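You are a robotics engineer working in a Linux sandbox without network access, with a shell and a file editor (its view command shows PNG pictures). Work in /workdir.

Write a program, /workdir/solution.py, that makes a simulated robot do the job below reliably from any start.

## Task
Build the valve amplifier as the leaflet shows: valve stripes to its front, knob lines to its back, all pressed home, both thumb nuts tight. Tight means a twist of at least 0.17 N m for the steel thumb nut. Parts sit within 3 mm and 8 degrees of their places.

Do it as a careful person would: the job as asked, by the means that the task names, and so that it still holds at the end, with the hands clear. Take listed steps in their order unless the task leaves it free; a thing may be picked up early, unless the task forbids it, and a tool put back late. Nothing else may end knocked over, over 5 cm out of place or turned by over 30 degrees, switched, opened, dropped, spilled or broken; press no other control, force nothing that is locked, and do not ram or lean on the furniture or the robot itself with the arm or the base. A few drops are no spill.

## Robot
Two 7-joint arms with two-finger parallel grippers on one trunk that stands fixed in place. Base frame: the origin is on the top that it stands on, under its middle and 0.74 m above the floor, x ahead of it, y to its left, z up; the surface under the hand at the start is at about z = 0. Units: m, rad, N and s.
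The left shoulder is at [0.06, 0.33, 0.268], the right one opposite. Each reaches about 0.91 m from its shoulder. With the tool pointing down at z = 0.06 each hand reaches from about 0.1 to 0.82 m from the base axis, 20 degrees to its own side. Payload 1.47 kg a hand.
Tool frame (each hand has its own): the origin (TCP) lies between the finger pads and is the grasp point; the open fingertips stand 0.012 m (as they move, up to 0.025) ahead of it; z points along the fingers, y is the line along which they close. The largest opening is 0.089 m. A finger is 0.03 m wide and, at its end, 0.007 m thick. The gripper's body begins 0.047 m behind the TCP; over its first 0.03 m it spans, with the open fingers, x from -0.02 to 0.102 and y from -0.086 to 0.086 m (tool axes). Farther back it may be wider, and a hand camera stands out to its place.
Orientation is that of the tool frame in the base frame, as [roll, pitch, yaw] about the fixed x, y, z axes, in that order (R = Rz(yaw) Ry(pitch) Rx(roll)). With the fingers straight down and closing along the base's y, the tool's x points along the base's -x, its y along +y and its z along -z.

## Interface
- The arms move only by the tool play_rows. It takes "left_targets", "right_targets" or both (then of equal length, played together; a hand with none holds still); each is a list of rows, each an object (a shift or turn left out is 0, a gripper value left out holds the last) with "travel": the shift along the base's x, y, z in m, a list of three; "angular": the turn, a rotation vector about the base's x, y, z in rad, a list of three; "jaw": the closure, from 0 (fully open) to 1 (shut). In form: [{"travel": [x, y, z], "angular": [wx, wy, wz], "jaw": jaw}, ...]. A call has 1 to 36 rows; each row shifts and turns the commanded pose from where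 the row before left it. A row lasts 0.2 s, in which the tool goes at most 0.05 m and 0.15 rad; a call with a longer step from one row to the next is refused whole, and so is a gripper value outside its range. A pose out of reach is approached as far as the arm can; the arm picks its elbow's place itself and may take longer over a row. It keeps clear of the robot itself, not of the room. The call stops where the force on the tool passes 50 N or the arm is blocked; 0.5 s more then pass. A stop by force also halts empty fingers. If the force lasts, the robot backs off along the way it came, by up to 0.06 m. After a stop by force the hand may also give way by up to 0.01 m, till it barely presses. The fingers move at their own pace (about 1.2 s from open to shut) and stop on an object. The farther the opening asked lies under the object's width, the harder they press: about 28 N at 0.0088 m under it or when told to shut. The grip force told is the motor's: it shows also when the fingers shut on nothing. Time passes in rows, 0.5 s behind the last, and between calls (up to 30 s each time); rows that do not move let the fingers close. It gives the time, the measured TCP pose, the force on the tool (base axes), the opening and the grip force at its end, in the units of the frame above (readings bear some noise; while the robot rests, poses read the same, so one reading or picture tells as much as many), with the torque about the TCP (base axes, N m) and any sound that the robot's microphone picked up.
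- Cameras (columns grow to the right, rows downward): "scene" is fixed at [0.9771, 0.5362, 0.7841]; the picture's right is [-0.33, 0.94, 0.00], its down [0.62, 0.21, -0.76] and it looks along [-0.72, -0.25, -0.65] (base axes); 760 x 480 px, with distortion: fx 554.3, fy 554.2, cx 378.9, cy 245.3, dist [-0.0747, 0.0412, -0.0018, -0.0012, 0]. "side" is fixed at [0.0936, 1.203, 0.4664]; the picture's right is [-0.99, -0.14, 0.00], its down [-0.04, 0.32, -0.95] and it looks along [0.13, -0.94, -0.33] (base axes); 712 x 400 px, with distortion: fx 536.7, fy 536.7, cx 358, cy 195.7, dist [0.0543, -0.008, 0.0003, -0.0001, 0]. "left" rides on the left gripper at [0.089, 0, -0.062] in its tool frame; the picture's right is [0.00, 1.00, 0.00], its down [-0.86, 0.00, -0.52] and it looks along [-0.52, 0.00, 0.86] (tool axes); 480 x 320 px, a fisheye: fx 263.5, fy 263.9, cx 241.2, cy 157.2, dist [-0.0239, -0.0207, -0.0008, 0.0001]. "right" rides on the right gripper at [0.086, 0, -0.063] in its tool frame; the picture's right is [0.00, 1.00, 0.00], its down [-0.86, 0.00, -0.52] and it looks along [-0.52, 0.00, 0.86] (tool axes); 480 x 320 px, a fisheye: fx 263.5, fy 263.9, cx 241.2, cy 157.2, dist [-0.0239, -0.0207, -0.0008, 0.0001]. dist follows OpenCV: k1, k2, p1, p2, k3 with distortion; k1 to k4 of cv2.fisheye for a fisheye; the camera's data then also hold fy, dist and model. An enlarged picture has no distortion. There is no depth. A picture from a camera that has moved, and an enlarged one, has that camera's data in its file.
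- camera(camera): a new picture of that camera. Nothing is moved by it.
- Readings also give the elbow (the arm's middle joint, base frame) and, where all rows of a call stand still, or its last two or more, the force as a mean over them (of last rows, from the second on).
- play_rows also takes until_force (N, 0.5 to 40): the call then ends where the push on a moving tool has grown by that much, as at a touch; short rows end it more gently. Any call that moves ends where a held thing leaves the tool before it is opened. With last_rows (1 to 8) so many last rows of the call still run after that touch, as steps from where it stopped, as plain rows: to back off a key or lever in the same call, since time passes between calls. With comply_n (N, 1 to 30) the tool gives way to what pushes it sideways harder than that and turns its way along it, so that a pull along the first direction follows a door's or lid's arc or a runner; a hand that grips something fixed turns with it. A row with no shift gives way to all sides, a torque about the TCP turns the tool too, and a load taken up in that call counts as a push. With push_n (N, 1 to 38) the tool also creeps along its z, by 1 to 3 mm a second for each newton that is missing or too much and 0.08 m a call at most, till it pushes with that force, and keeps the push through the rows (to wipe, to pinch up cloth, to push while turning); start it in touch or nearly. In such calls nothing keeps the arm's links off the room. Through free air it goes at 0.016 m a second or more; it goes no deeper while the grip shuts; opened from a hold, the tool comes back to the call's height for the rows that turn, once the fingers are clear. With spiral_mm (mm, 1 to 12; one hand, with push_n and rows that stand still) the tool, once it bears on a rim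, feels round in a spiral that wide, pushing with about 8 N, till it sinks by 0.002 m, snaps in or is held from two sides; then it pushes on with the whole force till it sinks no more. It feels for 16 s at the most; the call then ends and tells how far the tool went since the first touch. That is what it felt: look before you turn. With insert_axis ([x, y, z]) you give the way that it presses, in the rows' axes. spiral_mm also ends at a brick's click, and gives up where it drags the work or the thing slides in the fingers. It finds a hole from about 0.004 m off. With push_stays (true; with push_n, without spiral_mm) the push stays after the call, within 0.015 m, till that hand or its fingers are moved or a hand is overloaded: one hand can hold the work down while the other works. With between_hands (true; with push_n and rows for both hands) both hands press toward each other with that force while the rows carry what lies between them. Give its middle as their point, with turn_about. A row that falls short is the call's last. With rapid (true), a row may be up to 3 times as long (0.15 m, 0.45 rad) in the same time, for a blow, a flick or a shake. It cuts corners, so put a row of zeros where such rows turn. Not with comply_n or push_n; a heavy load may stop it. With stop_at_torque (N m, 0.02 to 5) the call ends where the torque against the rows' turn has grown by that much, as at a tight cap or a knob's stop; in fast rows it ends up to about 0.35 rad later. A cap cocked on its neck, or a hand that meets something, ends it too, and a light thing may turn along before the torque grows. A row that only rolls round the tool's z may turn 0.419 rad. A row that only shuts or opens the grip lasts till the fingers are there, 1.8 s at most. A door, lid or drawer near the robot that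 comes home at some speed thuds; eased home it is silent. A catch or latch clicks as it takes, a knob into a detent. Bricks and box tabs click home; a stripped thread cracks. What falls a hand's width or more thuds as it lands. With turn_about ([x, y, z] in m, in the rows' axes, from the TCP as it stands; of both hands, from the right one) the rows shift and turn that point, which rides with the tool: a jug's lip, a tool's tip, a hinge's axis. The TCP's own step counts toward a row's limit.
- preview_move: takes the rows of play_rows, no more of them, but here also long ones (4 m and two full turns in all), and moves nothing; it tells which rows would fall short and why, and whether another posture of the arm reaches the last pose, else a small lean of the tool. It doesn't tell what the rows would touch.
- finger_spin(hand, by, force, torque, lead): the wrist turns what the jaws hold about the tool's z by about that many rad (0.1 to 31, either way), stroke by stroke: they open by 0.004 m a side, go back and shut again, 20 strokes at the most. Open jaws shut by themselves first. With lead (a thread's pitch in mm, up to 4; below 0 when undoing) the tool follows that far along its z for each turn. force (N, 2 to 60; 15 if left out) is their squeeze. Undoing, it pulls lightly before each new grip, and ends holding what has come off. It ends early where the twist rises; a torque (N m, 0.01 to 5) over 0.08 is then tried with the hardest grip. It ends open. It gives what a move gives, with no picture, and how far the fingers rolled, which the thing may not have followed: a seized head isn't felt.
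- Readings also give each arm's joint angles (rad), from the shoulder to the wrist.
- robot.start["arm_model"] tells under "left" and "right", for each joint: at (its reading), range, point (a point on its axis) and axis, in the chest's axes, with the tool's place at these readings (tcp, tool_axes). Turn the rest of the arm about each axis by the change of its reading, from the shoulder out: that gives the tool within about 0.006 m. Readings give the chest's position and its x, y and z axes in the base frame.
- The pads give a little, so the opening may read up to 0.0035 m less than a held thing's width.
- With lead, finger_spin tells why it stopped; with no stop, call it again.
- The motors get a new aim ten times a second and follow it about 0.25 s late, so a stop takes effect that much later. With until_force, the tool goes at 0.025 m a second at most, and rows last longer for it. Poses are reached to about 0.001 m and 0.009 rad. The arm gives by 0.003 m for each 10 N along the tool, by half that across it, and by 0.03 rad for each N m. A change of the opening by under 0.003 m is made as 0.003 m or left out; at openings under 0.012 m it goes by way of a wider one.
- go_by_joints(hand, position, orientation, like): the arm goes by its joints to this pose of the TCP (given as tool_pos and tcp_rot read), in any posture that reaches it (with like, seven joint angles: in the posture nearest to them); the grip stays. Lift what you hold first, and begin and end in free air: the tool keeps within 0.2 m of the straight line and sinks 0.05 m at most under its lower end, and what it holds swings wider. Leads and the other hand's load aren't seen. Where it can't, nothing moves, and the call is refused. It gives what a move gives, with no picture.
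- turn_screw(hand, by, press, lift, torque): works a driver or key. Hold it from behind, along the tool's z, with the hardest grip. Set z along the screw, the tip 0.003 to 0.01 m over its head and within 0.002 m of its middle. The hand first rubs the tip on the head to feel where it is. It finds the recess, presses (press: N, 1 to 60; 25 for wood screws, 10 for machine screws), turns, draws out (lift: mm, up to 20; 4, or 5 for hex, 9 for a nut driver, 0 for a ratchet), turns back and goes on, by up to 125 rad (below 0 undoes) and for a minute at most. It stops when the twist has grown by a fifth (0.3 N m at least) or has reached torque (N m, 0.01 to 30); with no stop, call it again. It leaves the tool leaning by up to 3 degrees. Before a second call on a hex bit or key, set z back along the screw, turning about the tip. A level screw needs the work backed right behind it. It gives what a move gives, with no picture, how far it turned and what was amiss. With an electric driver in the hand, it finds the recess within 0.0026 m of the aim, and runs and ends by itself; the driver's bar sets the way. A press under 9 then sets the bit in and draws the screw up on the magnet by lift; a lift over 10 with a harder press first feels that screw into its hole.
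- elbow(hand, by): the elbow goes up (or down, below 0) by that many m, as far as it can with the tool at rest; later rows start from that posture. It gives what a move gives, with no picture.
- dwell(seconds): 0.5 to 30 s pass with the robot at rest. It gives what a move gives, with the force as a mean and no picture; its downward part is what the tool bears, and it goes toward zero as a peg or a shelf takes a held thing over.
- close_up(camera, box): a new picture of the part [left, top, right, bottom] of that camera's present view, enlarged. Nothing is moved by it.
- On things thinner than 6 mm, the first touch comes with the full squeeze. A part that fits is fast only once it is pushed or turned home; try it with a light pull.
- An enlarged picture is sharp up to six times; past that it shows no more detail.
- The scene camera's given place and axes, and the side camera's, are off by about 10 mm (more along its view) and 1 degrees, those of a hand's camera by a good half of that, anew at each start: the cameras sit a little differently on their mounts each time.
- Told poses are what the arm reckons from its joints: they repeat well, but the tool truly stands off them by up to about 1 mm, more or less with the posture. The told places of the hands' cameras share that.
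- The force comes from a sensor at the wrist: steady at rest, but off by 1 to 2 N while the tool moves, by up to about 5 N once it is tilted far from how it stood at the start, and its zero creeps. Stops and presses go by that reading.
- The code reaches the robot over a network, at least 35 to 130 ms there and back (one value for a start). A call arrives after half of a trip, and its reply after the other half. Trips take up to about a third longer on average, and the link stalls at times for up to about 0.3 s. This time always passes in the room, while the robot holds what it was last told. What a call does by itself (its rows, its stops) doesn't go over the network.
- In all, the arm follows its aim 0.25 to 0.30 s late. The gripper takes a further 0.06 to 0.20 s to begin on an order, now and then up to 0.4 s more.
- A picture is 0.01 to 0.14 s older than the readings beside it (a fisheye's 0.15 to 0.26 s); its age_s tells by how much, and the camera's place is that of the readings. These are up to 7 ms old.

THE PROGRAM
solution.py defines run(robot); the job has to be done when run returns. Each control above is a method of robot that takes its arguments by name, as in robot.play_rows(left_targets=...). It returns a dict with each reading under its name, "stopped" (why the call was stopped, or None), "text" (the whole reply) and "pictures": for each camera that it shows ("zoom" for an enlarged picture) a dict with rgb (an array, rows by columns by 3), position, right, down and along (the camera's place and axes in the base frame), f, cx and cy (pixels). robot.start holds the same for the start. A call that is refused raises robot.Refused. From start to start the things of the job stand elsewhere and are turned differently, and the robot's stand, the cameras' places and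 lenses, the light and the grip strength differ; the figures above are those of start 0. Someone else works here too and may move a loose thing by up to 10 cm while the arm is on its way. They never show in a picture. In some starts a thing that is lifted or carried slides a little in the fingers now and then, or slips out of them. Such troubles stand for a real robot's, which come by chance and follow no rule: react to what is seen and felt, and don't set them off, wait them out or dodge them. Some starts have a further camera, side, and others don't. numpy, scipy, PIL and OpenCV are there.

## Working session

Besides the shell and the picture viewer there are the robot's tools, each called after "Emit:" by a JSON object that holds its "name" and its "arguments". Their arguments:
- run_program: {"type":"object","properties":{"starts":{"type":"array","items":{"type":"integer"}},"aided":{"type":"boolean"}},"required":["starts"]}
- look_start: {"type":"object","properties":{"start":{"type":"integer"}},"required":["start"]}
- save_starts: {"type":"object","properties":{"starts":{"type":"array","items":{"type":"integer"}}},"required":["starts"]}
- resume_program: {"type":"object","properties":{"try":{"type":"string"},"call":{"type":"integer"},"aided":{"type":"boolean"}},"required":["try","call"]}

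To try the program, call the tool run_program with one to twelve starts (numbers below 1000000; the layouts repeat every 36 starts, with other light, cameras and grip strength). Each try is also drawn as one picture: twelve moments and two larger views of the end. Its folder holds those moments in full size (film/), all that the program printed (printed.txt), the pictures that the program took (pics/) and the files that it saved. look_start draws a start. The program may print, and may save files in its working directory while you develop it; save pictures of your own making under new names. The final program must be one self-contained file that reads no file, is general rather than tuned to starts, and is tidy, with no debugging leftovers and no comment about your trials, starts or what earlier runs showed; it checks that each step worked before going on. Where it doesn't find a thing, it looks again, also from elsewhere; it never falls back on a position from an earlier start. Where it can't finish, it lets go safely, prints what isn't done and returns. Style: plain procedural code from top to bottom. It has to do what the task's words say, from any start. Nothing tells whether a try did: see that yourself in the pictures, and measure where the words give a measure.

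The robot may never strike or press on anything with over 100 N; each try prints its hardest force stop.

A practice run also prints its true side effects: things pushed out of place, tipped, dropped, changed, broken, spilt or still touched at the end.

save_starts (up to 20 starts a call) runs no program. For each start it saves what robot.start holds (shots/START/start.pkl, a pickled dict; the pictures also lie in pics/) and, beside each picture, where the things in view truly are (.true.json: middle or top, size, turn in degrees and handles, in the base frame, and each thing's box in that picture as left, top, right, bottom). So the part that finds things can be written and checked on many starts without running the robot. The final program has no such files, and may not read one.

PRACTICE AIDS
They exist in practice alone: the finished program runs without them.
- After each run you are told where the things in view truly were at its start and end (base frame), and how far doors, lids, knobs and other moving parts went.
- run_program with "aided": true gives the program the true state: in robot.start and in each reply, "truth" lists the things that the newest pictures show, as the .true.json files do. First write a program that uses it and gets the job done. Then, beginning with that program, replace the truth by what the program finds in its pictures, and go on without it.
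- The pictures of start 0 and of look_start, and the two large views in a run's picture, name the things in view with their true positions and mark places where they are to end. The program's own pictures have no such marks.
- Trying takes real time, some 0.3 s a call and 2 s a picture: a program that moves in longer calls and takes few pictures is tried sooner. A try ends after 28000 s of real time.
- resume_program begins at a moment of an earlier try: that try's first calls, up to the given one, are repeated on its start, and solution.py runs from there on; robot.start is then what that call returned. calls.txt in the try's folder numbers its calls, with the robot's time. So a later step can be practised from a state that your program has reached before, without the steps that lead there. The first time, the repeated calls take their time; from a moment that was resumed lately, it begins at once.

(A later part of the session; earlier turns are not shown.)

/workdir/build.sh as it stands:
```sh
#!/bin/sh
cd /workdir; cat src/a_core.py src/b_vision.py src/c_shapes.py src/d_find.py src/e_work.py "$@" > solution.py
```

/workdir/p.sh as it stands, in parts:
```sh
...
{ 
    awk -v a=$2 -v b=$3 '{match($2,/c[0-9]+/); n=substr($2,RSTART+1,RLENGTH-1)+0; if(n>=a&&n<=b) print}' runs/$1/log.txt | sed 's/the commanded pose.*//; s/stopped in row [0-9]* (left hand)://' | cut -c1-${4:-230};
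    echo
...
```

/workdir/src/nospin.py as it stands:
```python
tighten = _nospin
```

```bash
cd /workdir
grep -v '\]  \.' runs/017_start72/log.txt | cut -c1-170 | head -150
```

```text
[32s c25] CONFIRMED nothing guess 0.44
[32s c26] CONFIRMED nothing guess 0.41
[35s c28] CONFIRMED chassis sc 0.68 at [0.2699, 0.2218, -0.011] yaw -88 tilt 0 ERR [-5.1, 3.8, -0.0] yaw 0.1 truetilt 0 guess 0.28
[50s c36] CALIB left [-2.3064, -0.2614, -10.6895, -2.9741, -4.2423, -3.736] chassis sc 0.00 at [0.274, 0.2184, 0.0] yaw -88 tilt 0 ERR [-1.0, 0.4, -0.0] yaw 0.1 truetilt 
[63s c40] CONFIRMED guard sc 0.57 at [0.3184, -0.1625, 0.0312] yaw -0 tilt 2 ERR [-1.6, 2.5, 0.2] yaw -0.5 truetilt 0 guess 0.61
[75s c42] RECOGNISE shield  0.95 [0.425, 0.599, 0.033] -> shield sc 0.61 at [0.4235, 0.5989, 0.0428] yaw -0 tilt 0 ERR [-0.5, 0.9, 0.8] yaw 110.0 truetilt 0
[79s c45] RECOGNISE tall  0.87 [0.351, 0.506, 0.053] -> tall sc 0.53 at [0.3517, 0.5054, 0.0542] yaw 0 tilt 0 ERR [-1.3, -0.6, -0.8] yaw 104.0 truetilt 0
[83s c47] RECOGNISE shield  0.85 [0.427, 0.249, 0.031] -> shield sc 0.67 at [0.4262, 0.2504, 0.0318] yaw 0 tilt 0 ERR [-0.8, 0.4, -1.2] yaw -56.0 truetilt 0
[86s c49] RECOGNISE tall  0.79 [0.203, 0.547, 0.051] -> tall sc 0.59 at [0.2059, 0.548, 0.0541] yaw 0 tilt 0 ERR [-1.1, 0.0, -0.9] yaw 79.0 truetilt 0
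[86s c50] RECOGNISE short  0.78 [0.28, 0.551, 0.042] -> short sc 0.57 at [0.281, 0.5497, 0.048] yaw 0 tilt 0 ERR [-1.0, 0.7, 1.0] yaw 119.0 truetilt 0
[89s c52] RECOGNISE tall  0.77 [0.213, 0.456, 0.047] -> short sc 0.65 at [0.2076, 0.4579, 0.0462] yaw -0 tilt 0 ERR [-1.4, -0.1, -0.8] yaw 64.0 truetilt 0
[89s c53] RECOGNISE shield  0.71 [0.279, 0.458, 0.037] -> fat sc 0.52 at [0.2828, 0.459, 0.0573] yaw 0 tilt 0 ERR [-1.2, 0.0, -0.7] yaw 54.0 truetilt 0
[97s c55] RECOGNISE knob  0.90 [0.299, -0.03, 0.016] -> knob sc 0.71 at [0.2985, -0.0302, 0.0165] yaw -0 tilt 0 ERR [-1.5, -0.2, -1.5] yaw 130.0 truetilt 0
[103s c59] RECOGNISE knob  0.87 [0.218, -0.09, 0.015] -> knob sc 0.69 at [0.2188, -0.0895, 0.0173] yaw -0 tilt 0 ERR [-1.2, 0.5, -0.7] yaw 110.0 truetilt 0
[103s c60] RECOGNISE nut  0.85 [0.42, -0.09, 0.016] -> nut sc 0.40 at [0.4192, -0.0911, 0.016] yaw -0 tilt 0 ERR [-0.8, -1.1, -2.0] yaw 90.0 truetilt 0
[103s c61] RECOGNISE nut  0.81 [0.419, -0.03, 0.016] -> nut sc 0.39 at [0.4192, -0.0307, 0.0168] yaw -0 tilt 0 ERR [-0.8, -0.7, -1.2] yaw 90.0 truetilt 0
[103s c62] RECOGNISE knob  0.79 [0.218, -0.029, 0.015] -> knob sc 0.71 at [0.2192, -0.0294, 0.018] yaw -0 tilt 0 ERR [-0.8, 0.6, 0.0] yaw 60.0 truetilt 0
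[108s c64] RECOGNISE knob  0.68 [0.251, 0.524, 0.015] -> knob sc 0.16 at [0.2518, 0.5274, 0.0158] yaw -0 tilt 0 ERR [31.8, 557.4, -2.2] yaw 60.0 truetilt 0
[115s c68] RECOGNISE cap  0.64 [0.298, -0.09, 0.015] -> cap sc 0.60 at [0.2971, -0.092, 0.0114] yaw 0 tilt 0 ERR [-2.9, -2.0, -6.6] yaw 90.0 truetilt 0
[115s c68] STOCK ['cap', 'fat', 'guard', 'knob', 'knob', 'knob', 'nut', 'nut', 'shield', 'shield', 'short', 'short', 'tall', 'tall'] leaflet [0.505, 0.2113, 0.0075] cpu 3
[115s c68]   grasp 3.6949 left [60.0, -28.0] -0.12
[118s c70] EXAMINE knob sc 0.62 at [0.2995, -0.0294, 0.018] yaw 0 tilt 0 ERR [-0.5, 0.6, -0.0] yaw 130.0 truetilt 0
[118s c70]   mark 1.09 yaw -132.1
[118s c70]   grasp 3.6428 left [-32.0, 12.0] -0.12
[133s c76]   mark 1.27 yaw -84.8
[133s c76] LOAD knob sc 0.00 at [0.2063, 0.3193, 0.0951] yaw -85 tilt 0 ERR [-1.7, 0.3, 0.1] yaw 1.2 truetilt 1 in tool [1.2114, -0.1796, 29.1451]
[133s c77] CHASSIS chassis sc 0.76 at [0.2734, 0.2179, 0.0] yaw -88 tilt 0 ERR [-1.6, -0.1, -0.0] yaw 0.1 truetilt 0
[137s c80]   mark 1.02 yaw -87.3
[137s c80] LOAD knob sc 0.00 at [0.2069, 0.3192, 0.0741] yaw -87 tilt 0 ERR [-1.1, 0.2, -0.9] yaw 1.7 truetilt 1 in tool [1.2758, -0.2765, 29.4375]
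[159s c86] CHASSIS chassis sc 0.72 at [0.2737, 0.2182, 0.0] yaw -88 tilt 0 ERR [-1.3, 0.2, -0.0] yaw 0.1 truetilt 0
[159s c87]   mark 1.64 yaw -89.2
[159s c87] SEAT knob sc 0.73 at [0.2081, 0.3209, 0.0642] yaw -89 tilt 1 ERR [0.1, 0.9, 0.2] yaw -1.2 truetilt 0 MISS [-0.1, 0.1, 0.2] skew -1.3
[159s c87] DONE GAIN knob snap
[159s c87]   grasp 3.0371 left [40.0, -48.0] -0.12
[163s c89] EXAMINE knob sc 0.63 at [0.2194, -0.0297, 0.018] yaw -0 tilt 0 ERR [-0.6, 0.3, -0.0] yaw 60.0 truetilt 0
[163s c89]   mark 1.13 yaw -60.6
[163s c89]   grasp 2.819 left [19.0, -8.0] -0.12
[176s c95]   mark 0.73 yaw -88.4
[176s c95] LOAD knob sc 0.00 at [0.2085, 0.2681, 0.0956] yaw -88 tilt 1 ERR [-1.5, 0.1, -0.4] yaw -1.4 truetilt 0 in tool [0.7413, 0.2112, 29.706]
[176s c96] CHASSIS chassis sc 0.76 at [0.2739, 0.2178, 0.0] yaw -88 tilt 0 ERR [-1.1, -0.2, -0.0] yaw 0.2 truetilt 0
[179s c99]   mark 0.73 yaw -86.1
[179s c99] LOAD knob sc 0.00 at [0.2098, 0.2678, 0.0735] yaw -86 tilt 0 ERR [-2.2, -0.2, -0.5] yaw 0.9 truetilt 1 in tool [0.5897, -0.0208, 29.8323]
[184s c102]   mark 0.78 yaw -83.6
[184s c102] LOAD knob sc 0.00 at [0.2083, 0.2679, 0.0642] yaw -84 tilt 7 ERR [-2.7, 0.9, -1.8] yaw 2.4 truetilt 4 in tool [-1.8019, -0.1305, 31.0453]
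[186s c104]   mark 0.27 yaw -90.2
[186s c104] LOAD knob sc 0.00 at [0.2084, 0.2679, 0.0636] yaw -88 tilt 0 ERR [-2.6, 0.9, -1.4] yaw 2.1 truetilt 2 in tool [-1.8857, 0.1536, 30.8363]
[192s c109] CHASSIS chassis sc 0.74 at [0.2738, 0.2181, 0.0] yaw -88 tilt 0 ERR [-1.2, 0.1, -0.0] yaw 0.1 truetilt 0
[192s c110]   mark 0.89 yaw -90.0
[192s c110] SEAT knob sc 0.73 at [0.2101, 0.2678, 0.0644] yaw -90 tilt 1 ERR [-0.9, -0.2, 0.4] yaw -1.0 truetilt 0 MISS [0.1, 0.2, 0.4] skew -2.1
[192s c110] DONE TONE knob snap
[192s c110]   grasp 2.7843 left [290.0, 202.0] 0.0
[201s c114] EXAMINE knob sc 0.62 at [0.2196, -0.0899, 0.018] yaw -0 tilt 0 ERR [-0.4, 0.1, -0.0] yaw 110.0 truetilt 0
[201s c114]   mark 0.73 yaw -112.8
[201s c114]   grasp 2.501 left [-73.0, -48.0] 0.0
[212s c120]   mark 0.87 yaw -88.2
[212s c120] LOAD knob sc 0.00 at [0.2105, 0.2141, 0.0943] yaw -88 tilt 0 ERR [-1.5, 0.1, -0.7] yaw -2.2 truetilt 0 in tool [-1.6959, 0.1782, 28.628]
[212s c121] CHASSIS chassis sc 0.78 at [0.2742, 0.218, 0.0] yaw -88 tilt 0 ERR [-0.8, -0.0, -0.0] yaw 0.2 truetilt 0
[216s c124]   mark 0.66 yaw -88.6
[216s c124] LOAD knob sc 0.00 at [0.2114, 0.2136, 0.0742] yaw -89 tilt 0 ERR [-1.6, 0.6, -0.8] yaw -3.6 truetilt 1 in tool [-1.9394, 0.229, 28.9269]
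[221s c127]   mark 0.64 yaw -88.5
[221s c127] LOAD knob sc 0.00 at [0.2115, 0.2152, 0.0644] yaw -88 tilt 1 ERR [-1.5, 1.2, -0.6] yaw -3.5 truetilt 0 in tool [-1.7148, 0.1682, 29.0056]
[229s c133] CHASSIS chassis sc 0.75 at [0.2741, 0.2181, -0.0] yaw -88 tilt 0 ERR [-0.9, 0.1, -0.0] yaw 0.2 truetilt 0
[229s c134]   mark 1.40 yaw -83.6
[229s c134] SEAT knob sc 0.73 at [0.2126, 0.2144, 0.0648] yaw -84 tilt 1 ERR [-0.4, -0.6, 0.8] yaw 0.4 truetilt 0 MISS [0.3, 0.2, 0.8] skew 4.2
[229s c134] DONE VOLUME knob snap
[229s c134]   grasp 1.8133 left [180.0, 192.0] 0.0
[236s c136] EXAMINE cap sc 0.62 at [0.2994, -0.09, 0.018] yaw 0 tilt 1 ERR [-0.6, 0.0, -0.0] yaw 90.0 truetilt 0
[236s c136]   grasp 1.8142 left [180.0, 192.0] 0.0
[246s c142] LOAD cap sc 0.00 at [0.2158, 0.1391, 0.0936] yaw -88 tilt 0 ERR [-0.2, 0.1, -0.4] yaw -10.1 truetilt 0 in tool [0.0318, 0.3036, 26.5242]
[246s c143] CHASSIS chassis sc 0.74 at [0.2746, 0.2179, 0.0] yaw -88 tilt 0 ERR [-0.4, -0.1, -0.0] yaw 0.1 truetilt 0
[257s c150] CHASSIS chassis sc 0.69 at [0.2741, 0.2178, -0.0] yaw -88 tilt 0 ERR [-0.9, -0.2, -0.0] yaw 0.1 truetilt 0
[257s c151] SEAT cap sc 0.66 at [0.2145, 0.1374, 0.0652] yaw -88 tilt 2 ERR [-1.5, -0.6, 1.2] yaw -9.9 truetilt 0 MISS [0.2, -0.8, 1.2] skew 0.0
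[257s c151] DONE lamp cap snap
[257s c151]   grasp 2.5333 left [340.0, 252.0] 0.0
[265s c153] EXAMINE short sc 0.55 at [0.2079, 0.4581, 0.047] yaw -0 tilt 0 ERR [-1.1, 0.1, -0.0] yaw 64.0 truetilt 0
[265s c153]   mark 0.05 yaw 65.1
[265s c153]   grasp 4.2382 left [422.0, 242.0] 0.0
[271s c157] EXAMINE short sc 0.63 at [0.2082, 0.4578, 0.047] yaw 92 tilt 0 ERR [-0.8, -0.2, -0.0] yaw 155.7 truetilt 0
[271s c157]   mark 0.13 yaw -163.6
[271s c157]   grasp 3.5394 left [163.0, 252.0] 0.0
[276s c159] EXAMINE short sc 0.57 at [0.2088, 0.4578, 0.047] yaw -177 tilt 0 ERR [-0.2, -0.2, -0.0] yaw -112.7 truetilt 0
[276s c159]   mark 1.30 yaw -64.5
[276s c159]   grasp 3.1867 left [136.0, 112.0] 0.0
[288s c165]   mark 0.53 yaw -88.2
[288s c165] LOAD short sc 0.00 at [0.2692, 0.3222, 0.1238] yaw -88 tilt 0 ERR [-0.8, -0.8, -0.2] yaw -0.2 truetilt 0 in tool [-1.2936, -0.7375, 68.7868]
[288s c166] CHASSIS chassis sc 0.64 at [0.2735, 0.2181, 0.0] yaw -88 tilt 0 ERR [-1.5, 0.1, -0.0] yaw 0.1 truetilt 0
[294s c169]   mark 0.59 yaw -88.6
[294s c169] LOAD short sc 0.00 at [0.2698, 0.3223, 0.0911] yaw -89 tilt 0 ERR [-0.2, -0.7, 0.1] yaw -0.6 truetilt 0 in tool [-1.2237, -0.6318, 68.8866]
[300s c174] CHASSIS chassis sc 0.35 at [0.2735, 0.2182, 0.0] yaw -88 tilt 0 ERR [-1.5, 0.2, -0.0] yaw 0.0 truetilt 0
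[300s c175]   mark 1.15 yaw -88.0
[300s c175] SEAT short sc 0.50 at [0.2698, 0.3211, 0.0887] yaw -88 tilt 0 ERR [-0.2, -0.9, -1.3] yaw -0.0 truetilt 0 MISS [1.0, -0.2, -1.3] skew -0.0
[300s c175] DONE first short valve snap
[300s c175]   grasp 0.8133 left [330.0, 242.0] 0.0
[305s c177] EXAMINE short sc 0.55 at [0.2816, 0.5491, 0.047] yaw -0 tilt 0 ERR [-0.4, 0.1, -0.0] yaw 119.0 truetilt 0
[305s c177]   mark 0.02 yaw 54.1
[305s c177]   grasp 1.5206 left [302.0, 122.0] 0.0
[308s c179] EXAMINE short sc 0.56 at [0.2817, 0.5497, 0.047] yaw 92 tilt 0 ERR [-0.3, 0.7, -0.0] yaw -149.3 truetilt 0
[308s c179]   mark 0.06 yaw 96.1
[308s c179]   grasp 1.6124 left [33.0, 122.0] 0.0
[312s c181] EXAMINE short sc 0.59 at [0.2814, 0.5491, 0.047] yaw -177 tilt 0 ERR [-0.6, 0.1, -0.0] yaw -57.7 truetilt 0
[312s c181]   mark 0.09 yaw -173.8
[312s c181]   grasp 1.3723 left [125.0, 122.0] 0.0
[316s c183] EXAMINE short sc 0.59 at [0.2816, 0.549, 0.047] yaw -85 tilt 0 ERR [-0.4, -0.0, -0.0] yaw 34.0 truetilt 0
[316s c183]   mark 0.91 yaw -119.7
[316s c183]   grasp 2.8437 left [90.0, 122.0] 0.0
[319s c185] EXAMINE short sc 0.61 at [0.2816, 0.5492, 0.047] yaw -120 tilt 0 ERR [-0.4, 0.2, -0.0] yaw -0.7 truetilt 0
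[319s c185]   mark 0.92 yaw -119.5
[319s c185]   grasp 2.661 left [91.0, 122.0] 0.0
[332s c191]   mark 1.17 yaw -87.8
[332s c191] LOAD short sc 0.00 at [0.2707, 0.2689, 0.1236] yaw -88 tilt 0 ERR [-0.3, -0.1, -0.4] yaw -0.8 truetilt 0 in tool [1.4697, -0.2899, 68.3085]
[332s c192] CHASSIS chassis sc 0.79 at [0.2739, 0.2184, 0.0] yaw -88 tilt 0 ERR [-1.1, 0.4, -0.0] yaw 0.0 truetilt 0
[336s c195]   mark 1.13 yaw -87.6
[336s c195] LOAD short sc 0.00 at [0.2722, 0.2688, 0.1002] yaw -88 tilt 0 ERR [-0.8, -0.2, 0.2] yaw -0.6 truetilt 0 in tool [1.2262, -0.5931, 68.1462]
[340s c197]   mark 1.15 yaw -87.7
[340s c197] LOAD short sc 0.00 at [0.2722, 0.2694, 0.0915] yaw -88 tilt 0 ERR [-0.8, -0.6, 0.5] yaw -0.7 truetilt 0 in tool [1.2123, -0.4837, 68.0441]
[346s c202] CHASSIS chassis sc 0.47 at [0.2739, 0.2185, 0.0] yaw -88 tilt 0 ERR [-1.1, 0.5, -0.0] yaw 0.1 truetilt 0
[346s c203]   mark 1.17 yaw -86.9
[346s c203] SEAT short sc 0.55 at [0.2724, 0.2696, 0.089] yaw -87 tilt 0 ERR [-0.6, -0.4, -1.0] yaw 0.1 truetilt 0 MISS [0.9, 0.3, -1.0] skew 0.9
[346s c203] DONE second short valve snap
[346s c203]   grasp 1.958 left [20.0, 82.0] 0.0
[353s c207] EXAMINE shield sc 0.62 at [0.4265, 0.2502, 0.033] yaw 0 tilt 0 ERR [-0.5, 0.2, -0.0] yaw -56.0 truetilt 0
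[353s c207]   grasp 1.9579 left [20.0, 82.0] 0.0
[365s c213] LOAD shield sc 0.00 at [0.2688, 0.3232, 0.1793] yaw -87 tilt 0 ERR [-0.2, 0.2, -0.7] yaw 153.5 truetilt 0 in tool [0.4342, -0.9178, 53.9168]
[365s c214] CHASSIS chassis sc 0.48 at [0.2738, 0.2187, 0.0] yaw -88 tilt 0 ERR [-1.2, 0.7, -0.0] yaw 0.2 truetilt 0
[378s c220] SEAT shield sc 0.53 at [0.27, 0.3229, 0.0846] yaw -88 tilt 0 ERR [0.0, -0.1, -0.4] yaw 153.2 truetilt 0 MISS [-0.1, 0.4, -0.4] skew -0.0
[378s c220] DONE first shield 
[378s c220]   grasp 1.7693 left [290.0, 242.0] 0.0
[385s c222] EXAMINE shield sc 0.59 at [0.4239, 0.5978, 0.042] yaw 0 tilt 0 ERR [-0.1, -0.2, -0.0] yaw 110.0 truetilt 0
[385s c222]   grasp 1.769 left [290.0, 242.0] 0.0
[398s c228] LOAD shield sc 0.00 at [0.2718, 0.2711, 0.18] yaw -88 tilt 0 ERR [-0.2, 0.1, -0.0] yaw 70.3 truetilt 0 in tool [0.9499, 0.0371, 53.3312]
[398s c229] CHASSIS chassis sc 0.70 at [0.274, 0.2183, 0.0] yaw -88 tilt 0 ERR [-1.0, 0.3, -0.0] yaw 0.2 truetilt 0
[411s c235] SEAT shield sc 0.74 at [0.2722, 0.2705, 0.0851] yaw -88 tilt 0 ERR [-0.8, -0.5, 0.1] yaw 70.2 truetilt 0 MISS [-0.5, 0.1, 0.1] skew -0.0
[411s c235] DONE second shield 
[411s c235]   grasp 1.3417 left [340.0, 252.0] 0.0
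[416s c237] EXAMINE tall sc 0.51 at [0.3521, 0.5058, 0.055] yaw 0 tilt 0 ERR [-0.9, -0.2, -0.0] yaw 104.0 truetilt 0
[416s c237]   mark 0.08 yaw 147.4
[416s c237]   grasp 2.0617 left [432.0, 252.0] 0.0
[420s c239] EXAMINE tall sc 0.60 at [0.3524, 0.5051, 0.055] yaw 92 tilt 0 ERR [-0.6, -0.9, -0.0] yaw -164.3 truetilt 0
[420s c239]   mark 0.59 yaw -105.9
[420s c239]   grasp 1.5952 left [94.0, 112.0] 0.0
[433s c245]   mark 1.01 yaw -85.2
[433s c245] LOAD tall sc 0.00 at [0.2723, 0.2176, 0.13] yaw -85 tilt 0 ERR [-0.7, -0.4, 0.0] yaw 0.8 truetilt 0 in tool [0.5925, -0.4968, 77.6686]
[433s c246] CHASSIS chassis sc 0.80 at [0.2739, 0.2184, 0.0] yaw -88 tilt 0 ERR [-1.1, 0.4, -0.0] yaw 0.1 truetilt 0
[439s c249]   mark 0.98 yaw -87.8
[439s c249] LOAD tall sc 0.00 at [0.2737, 0.2178, 0.0993] yaw -88 tilt 0 ERR [-0.3, -0.2, 0.3] yaw 1.2 truetilt 0 in tool [0.2771, -0.651, 77.7354]
[445s c254] CHASSIS nothing
[445s c255]   mark 1.03 yaw -88.0
[445s c255] SEAT tall sc 0.51 at [0.2742, 0.2179, 0.0979] yaw -88 tilt 0 ERR [-0.8, -0.1, -0.1] yaw 1.0 truetilt 0 MISS [0.4, 0.2, -0.1] skew -0.1
[445s c255] DONE first tall valve snap
[445s c255]   grasp 0.756 left [330.0, 242.0] 0.0
```

```bash
cd /workdir && for s in 74 75 77 78 88; do echo == $s; grep -E 'CONFIRMED|CALIB|RECOGNISE|STOCK' runs/017_start$s/log.txt | sed 's/truetilt/tt/; s/RECOGNISE/R/; s/ yaw [-0-9.]* / /g' | cut -c1-135; done
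```

```text
== 74
[32s c25] CONFIRMED nothing guess 0.47
[32s c26] CONFIRMED nothing guess 0.45
[35s c28] CONFIRMED chassis sc 0.68 at [0.3064, 0.2033, -0.0033] tilt 0 ERR [2.4, -0.7, -0.0] tt 0 guess 0.31
[50s c36] CALIB left [0.2096, 4.5063, -1.6617, 6.7957, 2.7392, 2.0201] chassis sc 0.00 at [0.3045, 0.204, 0.0] tilt 0 ERR [0.5, 0.0, -0
[63s c40] CONFIRMED guard sc 0.63 at [0.314, -0.1506, 0.0311] tilt 2 ERR [-1.0, 1.4, 0.1] tt 0 guess 0.65
[72s c42] R shield  0.98 [0.444, 0.325, 0.031] -> shield sc 0.69 at [0.444, 0.3258, 0.0324] tilt 0 ERR [-0.0, -0.2, -0.6] tt 0
[75s c44] R short  0.93 [0.289, 0.546, 0.042] -> short sc 0.62 at [0.2898, 0.5446, 0.0459] tilt 0 ERR [-0.2, -0.4, -1.1] tt 0
[75s c45] R tall  0.87 [0.359, 0.5, 0.054] -> tall sc 0.59 at [0.3597, 0.4995, 0.055] tilt 0 ERR [-0.3, -0.5, -0.0] tt 0
[80s c48] R tall  0.83 [0.213, 0.544, 0.053] -> tall sc 0.62 at [0.2149, 0.5447, 0.0541] tilt 0 ERR [-0.1, -0.3, -0.9] tt 0
[82s c50] R short  0.83 [0.214, 0.457, 0.043] -> short sc 0.68 at [0.2148, 0.4548, 0.046] tilt 0 ERR [-0.2, -0.2, -1.0] tt 0
[82s c51] R shield  0.78 [0.287, 0.453, 0.037] -> fat sc 0.54 at [0.29, 0.4545, 0.0574] tilt 0 ERR [0.0, -0.5, -0.6] tt 0
[87s c53] R short  0.75 [0.41, -0.018, 0.043] -> shield sc 0.13 at [0.4221, -0.0073, 0.0357] tilt 0 ERR [-21.9, -333.3, 2.7] tt 0
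[92s c56] R tall  0.68 [0.411, -0.076, 0.052] -> shield sc 0.10 at [0.429, -0.0594, 0.037] tilt 0 ERR [-15.0, -385.4, 4.0] tt 0
[97s c58] R fat  0.60 [0.229, 0.444, 0.058] -> short sc 0.76 at [0.2144, 0.4539, 0.0426] tilt 0 ERR [-0.6, -1.1, -4.4] tt 0
[104s c60] R nut  0.99 [0.411, -0.014, 0.017] -> nut sc 0.73 at [0.4094, -0.0141, 0.0163] tilt 0 ERR [-0.6, -0.1, -1.7] tt 0
[107s c62] R knob  0.94 [0.208, -0.098, 0.016] -> knob sc 0.74 at [0.2077, -0.099, 0.0179] tilt 0 ERR [-0.3, -0.0, -0.1] tt 0
[107s c63] R knob  0.91 [0.291, -0.018, 0.015] -> knob sc 0.72 at [0.2901, -0.0182, 0.0196] tilt 0 ERR [0.1, -0.2, 1.6] tt 0
[107s c64] R nut  0.88 [0.414, -0.073, 0.016] -> nut sc 0.44 at [0.4116, -0.0746, 0.0181] tilt 0 ERR [-0.4, -0.6, 0.1] tt 0
[107s c65] R knob  0.79 [0.212, -0.019, 0.018] -> knob sc 0.73 at [0.2103, -0.0207, 0.0191] tilt 0 ERR [0.3, 0.3, 1.1] tt 0
[107s c66] R cap  0.71 [0.295, -0.076, 0.016] -> cap sc 0.55 at [0.2921, -0.08, 0.013] tilt 0 ERR [0.1, -2.0, -5.0] tt 0
[127s c68] R shield T 0.95 [0.511, 0.514, 0.023] -> shield sc 0.60 at [0.5113, 0.5183, 0.0175] tilt 90 ERR [0.3, 0.3, -1.5] tt 90
[127s c68] STOCK ['cap', 'fat', 'guard', 'knob', 'knob', 'knob', 'nut', 'nut', 'shield', 'shield(T)', 'short', 'short', 'tall', 'tall']
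== 75
[31s c26] CONFIRMED nothing guess 0.44
[34s c28] CONFIRMED chassis sc 0.63 at [0.3181, 0.1901, -0.0037] tilt 1 ERR [4.1, 0.1, -0.0] tt 0 guess 0.29
[49s c36] CALIB left [0.2104, 3.402, -3.69, 4.1177, 6.4907, 4.85] chassis sc 0.00 at [0.3142, 0.1898, 0.0] tilt 0 ERR [0.2, -0.2, -0.0]
[61s c40] CONFIRMED guard sc 0.59 at [0.3705, -0.1643, 0.0294] tilt 0 ERR [0.5, 0.7, -1.6] tt 0 guess 0.62
[71s c42] R shield  0.99 [0.463, 0.576, 0.036] -> shield sc 0.58 at [0.4625, 0.5749, 0.0423] tilt 0 ERR [0.5, -0.1, 0.3] tt 0
[75s c45] R shield  0.98 [0.441, 0.426, 0.035] -> shield sc 0.53 at [0.4402, 0.4271, 0.0414] tilt 0 ERR [1.2, 0.1, -0.6] tt 0
[75s c46] R short  0.95 [0.339, 0.546, 0.044] -> short sc 0.53 at [0.3404, 0.5444, 0.0465] tilt 0 ERR [0.4, -0.6, -0.5] tt 0
[75s c47] R shield  0.87 [0.34, 0.454, 0.037] -> fat sc 0.52 at [0.3408, 0.4543, 0.0576] tilt 0 ERR [0.8, -0.7, -0.4] tt 0
[75s c48] R tall  0.84 [0.411, 0.501, 0.054] -> short sc 0.42 at [0.411, 0.5005, 0.0687] tilt 0 ERR [71.0, -44.5, 21.7] tt 0
[75s c49] R short  0.80 [0.263, 0.454, 0.042] -> short sc 0.61 at [0.2656, 0.4537, 0.0464] tilt 0 ERR [0.6, -1.3, -0.6] tt 0
[75s c50] R tall  0.73 [0.265, 0.543, 0.052] -> tall sc 0.57 at [0.2652, 0.544, 0.0547] tilt 0 ERR [0.2, -1.0, -0.3] tt 0
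[75s c51] R short  0.65 [0.374, 0.525, 0.043] -> short sc 0.12 at [0.3831, 0.5338, 0.0417] tilt 0 ERR [43.1, -11.2, -5.3] tt 0
[75s c52] R short  0.50 [0.313, 0.519, 0.043] -> shield sc 0.13 at [0.3251, 0.5375, 0.0401] tilt 0 ERR [-136.9, -37.5, -1.9] tt 0
[81s c54] R shield  0.48 [0.479, 0.672, 0.037] -> shield sc 0.20 at [0.4934, 0.6698, 0.0362] tilt 0 ERR [31.4, 94.8, -5.8] tt 0
[90s c56] R knob  0.98 [0.35, -0.029, 0.014] -> knob sc 0.63 at [0.351, -0.0308, 0.0174] tilt 0 ERR [1.0, -0.8, -0.6] tt 0
[94s c60] R nut  0.84 [0.251, -0.11, 0.013] -> knob sc 0.70 at [0.2529, -0.1108, 0.0174] tilt 0 ERR [0.9, -0.8, -0.6] tt 0
[94s c61] R cap  0.84 [0.351, -0.088, 0.015] -> cap sc 0.52 at [0.3511, -0.091, 0.0145] tilt 0 ERR [1.1, -1.0, -3.5] tt 0
[98s c63] R nut  0.79 [0.471, -0.029, 0.016] -> nut sc 0.68 at [0.4703, -0.0313, 0.0149] tilt 0 ERR [0.3, -1.3, -3.1] tt 0
[100s c65] R nut  0.76 [0.27, -0.032, 0.012] -> knob sc 0.66 at [0.2708, -0.0311, 0.0166] tilt 0 ERR [0.8, -1.1, -1.4] tt 0
[103s c67] R nut  0.73 [0.471, -0.09, 0.016] -> nut sc 0.42 at [0.4705, -0.0907, 0.0142] tilt 0 ERR [0.5, -0.7, -3.8] tt 0
[134s c69] R tall T 0.74 [0.324, 0.692, 0.024] -> short sc 0.39 at [0.3343, 0.7048, 0.0287] tilt 100 ERR [-5.7, 159.8, -18.3] tt 0
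[134s c70] R tall T 0.59 [0.453, 0.729, 0.024] -> shield sc 0.28 at [0.4381, 0.7128, 0.0121] tilt 88 ERR [-23.9, 137.8, -29.9] tt 0
[141s c73] R tall T 0.58 [0.242, 0.445, 0.024] -> shield sc 0.41 at [0.2464, 0.4344, 0.0237] tilt 93 ERR [-192.6, 7.4, -18.3] tt 0
[141s c74] R tall T 0.54 [0.302, 0.428, 0.02] -> shield sc 0.43 at [0.3054, 0.4341, 0.0229] tilt 90 ERR [-133.6, 7.1, -19.1] tt 0
[141s c75] R tall T 0.54 [0.399, 0.454, 0.024] -> shield sc 0.16 at [0.4013, 0.4617, 0.021] tilt 91 ERR [-37.7, 34.7, -21.0] tt 0
[149s c77] R tall T 0.53 [0.336, -0.227, 0.025] -> shield sc 0.35 at [0.3358, -0.2246, 0.0234] tilt 102 ERR [-103.2, -651.6, -18.6] tt 
[155s c80] R tall T 0.52 [0.407, 0.469, 0.021] -> shield sc 0.10 at [0.394, 0.4518, 0.0284] tilt 95 ERR [-45.0, 24.8, -13.6] tt 0
[158s c82] R tall T 0.51 [0.371, 0.397, 0.022] -> shield sc 0.21 at [0.3833, 0.3907, 0.0239] tilt 97 ERR [-55.7, -36.3, -18.1] tt 0
[163s c84] R tall T 0.49 [0.243, -0.034, 0.023] -> shield sc 0.31 at [0.2454, -0.0327, 0.0253] tilt 96 ERR [-193.6, -459.7, -16.7] tt 0
[167s c86] R tall T 0.49 [0.35, -0.232, 0.024] -> tall sc 0.52 at [0.3313, -0.2228, 0.0232] tilt 86 ERR [-78.7, -722.8, -31.8] tt 0
[167s c86] STOCK ['cap', 'fat', 'guard', 'knob', 'knob', 'knob', 'nut', 'nut', 'shield', 'shield', 'shield(T)', 'shield(T)', 'shield(T)
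== 77
[24s c25] CONFIRMED chassis sc 0.66 at [0.3287, -0.0507, -0.0194] tilt 0 ERR [-2.3, 9.3, -0.0] tt 0 guess 0.45
[59s c44] CALIB right [2.351, -6.2547, 1.0418, -0.5483, 8.3146, 9.6708] chassis sc 0.00 at [0.3306, -0.0596, 0.0] tilt 0 ERR [-0.4, 0.4
[83s c55] CALIB left [-0.6013, -2.2656, -19.7383, 5.9169, -2.349, -3.3596] chassis sc 0.00 at [0.3303, -0.0603, 0.0] tilt 0 ERR [-0.7, 
[102s c60] CONFIRMED guard sc 0.72 at [0.3666, -0.4157, 0.0306] tilt 1 ERR [-0.4, -1.7, -0.4] tt 0 guess 0.69
[118s c65] R short  0.99 [0.333, 0.312, 0.046] -> short sc 0.65 at [0.3336, 0.3104, 0.0456] tilt 0 ERR [-0.4, -1.6, -1.4] tt 0
[122s c67] R shield  0.87 [0.599, 0.374, 0.034] -> shield sc 0.60 at [0.6012, 0.3747, 0.0329] tilt 0 ERR [-0.8, 0.7, -0.1] tt 0
[125s c69] R short  0.83 [0.26, 0.219, 0.044] -> short sc 0.65 at [0.2606, 0.2196, 0.0488] tilt 0 ERR [-0.4, -0.4, 1.8] tt 0
[125s c70] R shield  0.78 [0.334, 0.219, 0.038] -> fat sc 0.53 at [0.3355, 0.2212, 0.0578] tilt 0 ERR [-0.5, -0.8, -0.2] tt 0
[125s c71] R short  0.76 [0.405, 0.266, 0.048] -> tall sc 0.55 at [0.405, 0.2679, 0.0535] tilt 0 ERR [0.0, -0.1, -1.5] tt 0
[125s c72] R tall  0.76 [0.258, 0.31, 0.053] -> tall sc 0.49 at [0.2586, 0.3096, 0.054] tilt 0 ERR [-0.4, -0.4, -1.0] tt 0
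[134s c76] R short  0.60 [0.46, -0.339, 0.043] -> shield sc 0.11 at [0.4593, -0.3519, 0.0424] tilt 0 ERR [1.3, -480.9, 22.4] tt 90
[142s c80] R short  0.54 [0.369, 0.295, 0.043] -> shield sc 0.09 at [0.3672, 0.3101, 0.0414] tilt 0 ERR [-90.8, 181.1, 21.4] tt 90
[142s c81] R short  0.49 [0.305, 0.289, 0.042] -> shield sc 0.09 at [0.2961, 0.3028, 0.0406] tilt 0 ERR [-161.9, 173.8, 20.6] tt 90
[154s c85] R knob  1.06 [0.344, -0.28, 0.013] -> knob sc 0.71 at [0.3439, -0.28, 0.0171] tilt 0 ERR [-1.1, 0.0, -0.9] tt 0
[154s c86] R knob  0.93 [0.283, -0.345, 0.017] -> knob sc 0.70 at [0.2826, -0.3451, 0.0187] tilt 0 ERR [-0.4, -1.1, 0.7] tt 0
[154s c87] R nut  0.90 [0.467, -0.338, 0.015] -> nut sc 0.47 at [0.4648, -0.3374, 0.0191] tilt 0 ERR [-1.2, -0.4, 1.1] tt 0
[154s c88] R knob  0.90 [0.278, -0.294, 0.017] -> knob sc 0.70 at [0.277, -0.2939, 0.0175] tilt 0 ERR [-1.0, -0.9, -0.5] tt 0
[154s c89] R nut  0.88 [0.465, -0.278, 0.016] -> nut sc 0.58 at [0.4649, -0.2757, 0.0144] tilt 0 ERR [-0.1, 1.3, -3.6] tt 0
[154s c90] R cap  0.78 [0.347, -0.342, 0.015] -> cap sc 0.58 at [0.3456, -0.3379, 0.0099] tilt 0 ERR [-0.4, 2.1, -8.1] tt 0
[177s c92] R shield T 1.09 [0.457, 0.129, 0.021] -> shield sc 0.53 at [0.4587, 0.1293, 0.0187] tilt 90 ERR [0.7, 0.3, -1.3] tt 90
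[177s c92] STOCK ['cap', 'fat', 'guard', 'knob', 'knob', 'knob', 'nut', 'nut', 'shield', 'shield(T)', 'short', 'short', 'tall', 'tall']
== 78
[34s c26] CONFIRMED chassis sc 0.62 at [0.2958, 0.2011, -0.0007] tilt 0 ERR [3.8, 3.1, -0.0] tt 0 guess 0.46
[50s c34] CALIB left [4.2995, -0.6742, -1.7898, 0.4181, 2.0252, -3.3462] chassis sc 0.00 at [0.2917, 0.1988, 0.0] tilt 0 ERR [-0.3, 0.8
[64s c38] CONFIRMED guard sc 0.60 at [0.3184, -0.1639, 0.0318] tilt 2 ERR [-1.6, 1.1, 0.8] tt 0 guess 0.62
[74s c40] R shield  0.91 [0.346, 0.626, 0.029] -> shield sc 0.66 at [0.3485, 0.6232, 0.0332] tilt 0 ERR [0.5, -0.8, 0.2] tt 0
[78s c43] R tall  0.86 [0.358, 0.501, 0.053] -> tall sc 0.55 at [0.359, 0.499, 0.055] tilt 0 ERR [-1.0, -1.0, 0.0] tt 0
[78s c44] R short  0.84 [0.288, 0.546, 0.044] -> short sc 0.58 at [0.2884, 0.544, 0.0465] tilt 0 ERR [-1.6, -1.0, -0.5] tt 0
[82s c46] R tall  0.79 [0.213, 0.543, 0.052] -> tall sc 0.58 at [0.2138, 0.5444, 0.0551] tilt 0 ERR [-1.2, -0.6, 0.1] tt 0
[84s c48] R short  0.77 [0.212, 0.457, 0.044] -> short sc 0.66 at [0.2136, 0.4548, 0.0469] tilt 0 ERR [-1.4, -0.2, -0.1] tt 0
[88s c50] R shield  0.76 [0.492, 0.515, 0.033] -> shield sc 0.58 at [0.4908, 0.5134, 0.0323] tilt 0 ERR [-1.2, -1.6, -0.7] tt 0
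[91s c52] R shield  0.71 [0.286, 0.454, 0.037] -> fat sc 0.52 at [0.2887, 0.4547, 0.0578] tilt 0 ERR [-1.3, -0.3, -0.2] tt 0
[99s c54] R knob  0.88 [0.219, -0.089, 0.017] -> knob sc 0.69 at [0.2199, -0.088, 0.0172] tilt 0 ERR [-0.1, 2.0, -0.8] tt 0
[99s c55] R knob  0.87 [0.298, -0.029, 0.016] -> knob sc 0.74 at [0.2991, -0.0274, 0.0191] tilt 0 ERR [-0.9, 2.6, 1.1] tt 0
[99s c56] R knob  0.85 [0.205, -0.032, 0.017] -> knob sc 0.73 at [0.2055, -0.0312, 0.0178] tilt 0 ERR [-0.5, 1.8, -0.2] tt 0
[99s c57] R nut  0.83 [0.419, -0.029, 0.015] -> nut sc 0.37 at [0.4193, -0.0271, 0.0148] tilt 0 ERR [-0.7, 2.9, -3.2] tt 0
[99s c58] R cap  0.78 [0.297, -0.089, 0.015] -> cap sc 0.48 at [0.2996, -0.0896, 0.0117] tilt 0 ERR [-0.4, 0.4, -6.3] tt 0
[99s c59] R nut  0.73 [0.419, -0.087, 0.017] -> nut sc 0.43 at [0.4196, -0.0874, 0.0146] tilt 0 ERR [-0.4, 2.6, -3.4] tt 0
[99s c59] STOCK ['cap', 'fat', 'guard', 'knob', 'knob', 'knob', 'nut', 'nut', 'shield', 'shield', 'short', 'short', 'tall', 'tall'] lea
[199s c120] R knob T 1.43 [0.237, -0.121, 0.009] -> knob sc 0.53 at [0.2412, -0.1213, 0.0194] tilt 173 ERR [1.2, 0.7, 1.4] tt 0
== 88
[34s c27] CONFIRMED chassis sc 0.69 at [0.2589, 0.1981, 0.011] tilt 0 ERR [-3.1, -1.9, -0.0] tt 0 guess 0.48
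[51s c35] CALIB left [-2.5702, -1.341, 9.6386, 9.2588, -0.1427, 7.4082] chassis sc 0.00 at [0.2622, 0.1981, 0.0] tilt 0 ERR [0.2, -1.9,
[66s c39] CONFIRMED guard sc 0.58 at [0.3155, -0.1602, 0.0326] tilt 2 ERR [-1.5, -1.2, 1.6] tt 0 guess 0.62
[76s c41] R shield  0.95 [0.458, 0.511, 0.037] -> shield sc 0.58 at [0.4579, 0.5108, 0.0427] tilt 0 ERR [1.9, -2.2, 0.7] tt 0
[80s c44] R tall  0.89 [0.36, 0.498, 0.055] -> tall sc 0.55 at [0.3615, 0.4979, 0.0552] tilt 0 ERR [1.5, -2.1, 0.2] tt 0
[82s c46] R shield  0.89 [0.525, 0.622, 0.032] -> shield sc 0.68 at [0.526, 0.6213, 0.032] tilt 0 ERR [2.0, -1.7, -1.0] tt 0
[86s c48] R short  0.77 [0.215, 0.452, 0.043] -> short sc 0.64 at [0.2163, 0.4532, 0.0464] tilt 0 ERR [1.3, -1.8, -0.6] tt 0
[86s c49] R shield  0.74 [0.288, 0.451, 0.038] -> fat sc 0.52 at [0.2917, 0.4536, 0.0578] tilt 0 ERR [1.7, -1.4, -0.2] tt 0
[86s c50] R short  0.66 [0.289, 0.544, 0.044] -> short sc 0.58 at [0.2916, 0.5439, 0.0488] tilt 0 ERR [1.6, -1.1, 1.8] tt 0
[91s c52] R short  0.61 [0.395, -0.091, 0.044] -> tall sc 0.20 at [0.3977, -0.0871, 0.0442] tilt 0 ERR [37.7, -587.1, -10.8] tt 0
[91s c53] R short  0.56 [0.41, -0.029, 0.045] -> shield sc 0.14 at [0.4203, -0.0252, 0.0393] tilt 0 ERR [-35.7, -538.2, -2.7] tt 0
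[96s c56] R short  0.54 [0.331, 0.523, 0.043] -> shield sc 0.09 at [0.3187, 0.524, 0.0435] tilt 0 ERR [-137.3, 11.0, 1.5] tt 0
[105s c58] R knob  0.94 [0.23, -0.112, 0.015] -> knob sc 0.69 at [0.2314, -0.1095, 0.0174] tilt 0 ERR [-0.6, -2.5, -0.6] tt 0
[105s c59] R nut  0.89 [0.414, -0.025, 0.016] -> nut sc 0.43 at [0.4119, -0.0238, 0.0198] tilt 0 ERR [-1.1, -1.8, 1.8] tt 0
[110s c63] R knob  0.87 [0.216, 0.543, 0.014] -> nothing
[115s c65] R nut  0.83 [0.394, -0.092, 0.016] -> nut sc 0.68 at [0.3947, -0.0926, 0.0152] tilt 0 ERR [-0.3, -3.6, -2.8] tt 0
[121s c69] R cap  0.81 [0.293, -0.088, 0.014] -> nothing
[121s c70] R knob  0.79 [0.213, -0.03, 0.016] -> knob sc 0.67 at [0.2117, -0.0304, 0.0161] tilt 0 ERR [-2.3, -3.4, -1.9] tt 0
[121s c71] R nut  0.78 [0.292, -0.027, 0.014] -> knob sc 0.65 at [0.2925, -0.0277, 0.0174] tilt 0 ERR [-1.5, -2.7, -0.6] tt 0
[126s c73] R knob  0.54 [0.248, 0.428, 0.018] -> knob sc 0.10 at [0.2513, 0.4331, 0.0174] tilt 0 ERR [-42.7, 458.1, -0.6] tt 0
[154s c75] R tall T 0.84 [0.284, 0.692, 0.023] -> shield sc 0.24 at [0.2902, 0.6982, 0.0285] tilt 84 ERR [-233.8, 75.2, -4.5] tt 0
[154s c76] R tall T 0.81 [0.284, 0.678, 0.025] -> tall sc 0.25 at [0.2848, 0.699, 0.0302] tilt 98 ERR [33.8, 170.0, 6.2] tt 91
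[160s c79] R tall T 0.62 [0.237, 0.511, 0.021] -> tall sc 0.49 at [0.2531, 0.5288, 0.0253] tilt 92 ERR [2.1, -0.2, 1.3] tt 91
[174s c81] R cap T 0.95 [0.285, 0.673, 0.015] -> nut sc 0.30 at [0.2855, 0.6887, 0.0186] tilt 51 ERR [-127.5, 710.7, 0.6] tt 0
[174s c82] R cap T 0.70 [0.392, 0.681, 0.016] -> nut sc 0.56 at [0.3842, 0.6952, 0.017] tilt 104 ERR [-28.8, 717.2, -1.0] tt 0
[174s c83] R cap T 0.66 [0.369, 0.681, 0.017] -> knob sc 0.47 at [0.3574, 0.6962, 0.0227] tilt 104 ERR [63.4, 721.2, 4.7] tt 0
[174s c83] STOCK ['fat', 'guard', 'knob', 'knob', 'knob', 'knob(T)', 'nut', 'nut', 'nut(T)', 'shield', 'shield', 'short', 'short', 'tal
[325s c173] R cap T 0.74 [0.279, 0.67, 0.019] -> knob sc 0.47 at [0.257, 0.6796, 0.0337] tilt 103 ERR [25.0, 361.6, -30.3] tt 0
[329s c180] R cap T 0.55 [0.442, 0.689, 0.015] -> knob sc 0.47 at [0.4239, 0.6933, 0.0231] tilt 93 ERR [191.9, 375.3, -40.9] tt 0
[358s c195] R cap  0.84 [0.292, -0.087, 0.012] -> cap sc 0.59 at [0.2925, -0.0912, 0.0097] tilt 0 ERR [-2.5, -6.2, -8.3] tt 0
[612s c336] R tall  1.36 [0.368, 0.495, 0.051] -> short sc 0.48 at [0.3614, 0.4978, 0.0276] tilt 0 ERR [70.4, 198.8, -62.4] tt 0
[612s c337] R tall  1.14 [0.3, 0.538, 0.052] -> short sc 0.48 at [0.2971, 0.5396, 0.0298] tilt 0 ERR [6.1, 240.6, -60.2] tt 0
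[612s c338] R tall  0.69 [0.313, 0.531, 0.046] -> short sc 0.45 at [0.2987, 0.5387, 0.0392] tilt 0 ERR [7.7, 239.7, -50.8] tt 0
[619s c340] R tall  0.25 [0.269, 0.359, 0.099] -> shield sc 0.11 at [0.2794, 0.344, 0.0838] tilt 0 ERR [-12.6, 45.0, -1.2] tt 0
[631s c347] R tall  0.71 [0.299, 0.556, 0.05] -> shield sc 0.13 at [0.2957, 0.538, 0.0411] tilt 0 ERR [3.7, 239.0, -43.9] tt 0
[631s c348] R tall  0.69 [0.305, 0.567, 0.048] -> shield sc 0.12 at [0.2959, 0.5565, 0.0365] tilt 0 ERR [3.9, 257.5, -48.5] tt 0
[631s c349] R tall  0.45 [0.283, 0.557, 0.053] -> shield sc 0.18 at [0.2659, 0.5487, 0.0363] tilt 0 ERR [-26.1, 249.7, -48.7] tt 0
[642s c356] R tall  0.86 [0.334, 0.176, 0.098] -> shield sc 0.11 at [0.3252, 0.1617, 0.0805] tilt 0 ERR [48.2, -87.3, -4.5] tt 0
[642s c357] R tall  0.83 [0.323, 0.166, 0.098] -> shield sc 0.14 at [0.3109, 0.1465, 0.0849] tilt 0 ERR [33.9, -102.5, -0.1] tt 0
[642s c358] R tall  0.80 [0.277, 0.211, 0.097] -> shield sc 0.27 at [0.2672, 0.2121, 0.082] tilt 0 ERR [-9.8, -36.9, -3.0] tt 0
[642s c359] R tall T 0.79 [0.266, 0.27, 0.069] -> short sc 0.33 at [0.278, 0.2533, 0.069] tilt 95 ERR [1.0, 3.3, -21.0] tt 0
[656s c366] R tall T 0.92 [0.276, 0.229, 0.07] -> short sc 0.28 at [0.2894, 0.2454, 0.0754] tilt 89 ERR [12.4, -4.6, -14.6] tt 0
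[656s c367] R tall  0.87 [0.308, 0.208, 0.098] -> shield sc 0.10 at [0.2971, 0.2115, 0.082] tilt 0 ERR [20.1, -37.5, -3.0] tt 0
[656s c368] R tall  0.85 [0.276, 0.185, 0.095] -> shield sc 0.13 at [0.2632, 0.2037, 0.082] tilt 0 ERR [-13.8, -45.3, -3.0] tt 0
[656s c369] R tall  0.82 [0.297, 0.219, 0.095] -> shield sc 0.29 at [0.277, 0.2428, 0.079] tilt 0 ERR [-0.0, -6.2, -6.0] tt 0
[671s c376] R tall T 0.61 [0.229, 0.053, 0.072] -> shield sc 0.21 at [0.2235, 0.0563, 0.0902] tilt 92 ERR [-53.5, -192.7, 5.2] tt 0
[671s c377] R tall T 0.51 [0.231, 0.001, 0.022] -> shield sc 0.23 at [0.2316, 0.0124, 0.0254] tilt 88 ERR [-45.4, -236.6, -59.6] tt 0
[671s c378] R tall T 0.50 [0.173, 0.054, 0.022] -> fat sc 0.25 at [0.1813, 0.0649, 0.0306] tilt 75 ERR [-108.7, -390.1, -27.4] tt 0
[671s c379] R tall T 0.49 [0.217, 0.001, 0.023] -> shield sc 0.14 at [0.2176, 0.0131, 0.0294] tilt 87 ERR [-59.4, -235.9, -55.6] tt 0
[700s c389] R tall T 0.63 [0.288, -0.317, 0.029] -> short sc 0.35 at [0.2773, -0.3069, 0.0326] tilt 92 ERR [0.3, -556.9, -57.4] tt 0
[726s c399] R tall T 0.77 [0.369, -0.394, 0.021] -> shield sc 0.36 at [0.3737, -0.3796, 0.031] tilt 88 ERR [96.7, -628.6, -54.0] tt 0
[726s c400] R tall T 0.64 [0.396, -0.395, 0.023] -> shield sc 0.38 at [0.4025, -0.3788, 0.0327] tilt 86 ERR [125.5, -627.8, -52.3] tt 0
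[726s c401] R tall T 0.59 [0.323, -0.422, 0.025] -> shield sc 0.24 at [0.3328, -0.4364, 0.0216] tilt 87 ERR [55.8, -685.4, -63.4] tt 0
[732s c403] R tall  0.46 [0.376, -0.346, 0.048] -> shield sc 0.13 at [0.3824, -0.3601, 0.0423] tilt 0 ERR [105.4, -609.1, -42.7] tt 0
[732s c404] R tall  0.39 [0.422, -0.333, 0.05] -> shield sc 0.16 at [0.4311, -0.3212, 0.034] tilt 0 ERR [154.1, -570.2, -51.0] tt 0
[732s c405] R tall  0.30 [0.226, -0.459, 0.048] -> shield sc 0.06 at [0.2228, -0.4558, 0.0382] tilt 0 ERR [-54.2, -704.8, -46.8] tt 0
[741s c407] R tall  0.42 [0.239, 0.535, 0.052] -> shield sc 0.13 at [0.2283, 0.5186, 0.0346] tilt 0 ERR [-63.7, 219.6, -50.4] tt 0
[741s c408] R tall  0.41 [0.239, 0.455, 0.052] -> short sc 0.30 at [0.224, 0.4474, 0.0316] tilt 0 ERR [-67.0, 148.4, -58.4] tt 0
[741s c409] R tall  0.35 [0.242, 0.504, 0.05] -> short sc 0.21 at [0.2253, 0.5284, 0.0285] tilt 0 ERR [-65.7, 229.4, -61.5] tt 0
[741s c410] R tall  0.34 [0.266, 0.556, 0.051] -> short sc 0.18 at [0.2672, 0.5393, 0.0389] tilt 0 ERR [-23.8, 240.3, -51.1] tt 0
[741s c411] R tall  0.32 [0.344, 0.432, 0.049] -> shield sc 0.13 at [0.3256, 0.4225, 0.0379] tilt 0 ERR [33.6, 123.5, -47.1] tt 0
[741s c412] R tall  0.32 [0.311, 0.569, 0.051] -> shield sc 0.08 at [0.3111, 0.5844, 0.043] tilt 0 ERR [19.1, 285.4, -42.0] tt 0
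[741s c413] R tall  0.31 [0.304, 0.503, 0.05] -> shield sc 0.12 at [0.2928, 0.5185, 0.0352] tilt 0 ERR [0.8, 219.5, -49.8] tt 0
[749s c415] R tall  0.25 [0.49, 0.807, 0.049] -> shield sc 0.13 at [0.489, 0.7889, 0.0388] tilt 0 ERR [197.0, 489.9, -46.2] tt 0
[754s c418] R tall  0.25 [0.366, 0.463, 0.05] -> shield sc 0.10 at [0.3555, 0.4437, 0.0373] tilt 0 ERR [63.5, 144.7, -47.7] tt 0
[757s c420] R tall  0.23 [0.475, 0.793, 0.052] -> shield sc 0.11 at [0.4896, 0.7825, 0.0376] tilt 0 ERR [197.6, 483.5, -47.4] tt 0
[794s c422] R tall T 0.88 [0.344, -0.395, 0.023] -> shield sc 0.37 at [0.3512, -0.3765, 0.022] tilt 82 ERR [74.2, -625.5, -63.0] tt 0
[801s c425] R tall T 0.83 [0.284, 0.692, 0.022] -> shield sc 0.26 at [0.2891, 0.702, 0.0272] tilt 89 ERR [-2.9, 403.0, -57.8] tt 0
[808s c427] R tall T 0.83 [0.288, -0.35, 0.02] -> shield sc 0.28 at [0.2715, -0.3353, 0.0351] tilt 88 ERR [-5.5, -584.3, -49.9] tt 0
[815s c430] R tall T 0.79 [0.292, -0.301, 0.024] -> fat sc 0.30 at [0.2783, -0.3186, 0.0288] tilt 91 ERR [-11.7, -773.6, -29.2] tt 0
[815s c431] R tall T 0.78 [0.323, -0.422, 0.025] -> shield sc 0.24 at [0.3223, -0.4041, 0.0256] tilt 91 ERR [45.3, -653.1, -59.4] tt 0
[822s c433] R tall T 0.72 [0.251, 0.527, 0.021] -> tall sc 0.48 at [0.2511, 0.5267, 0.0249] tilt 92 ERR [0.1, -2.3, 0.9] tt 91
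```

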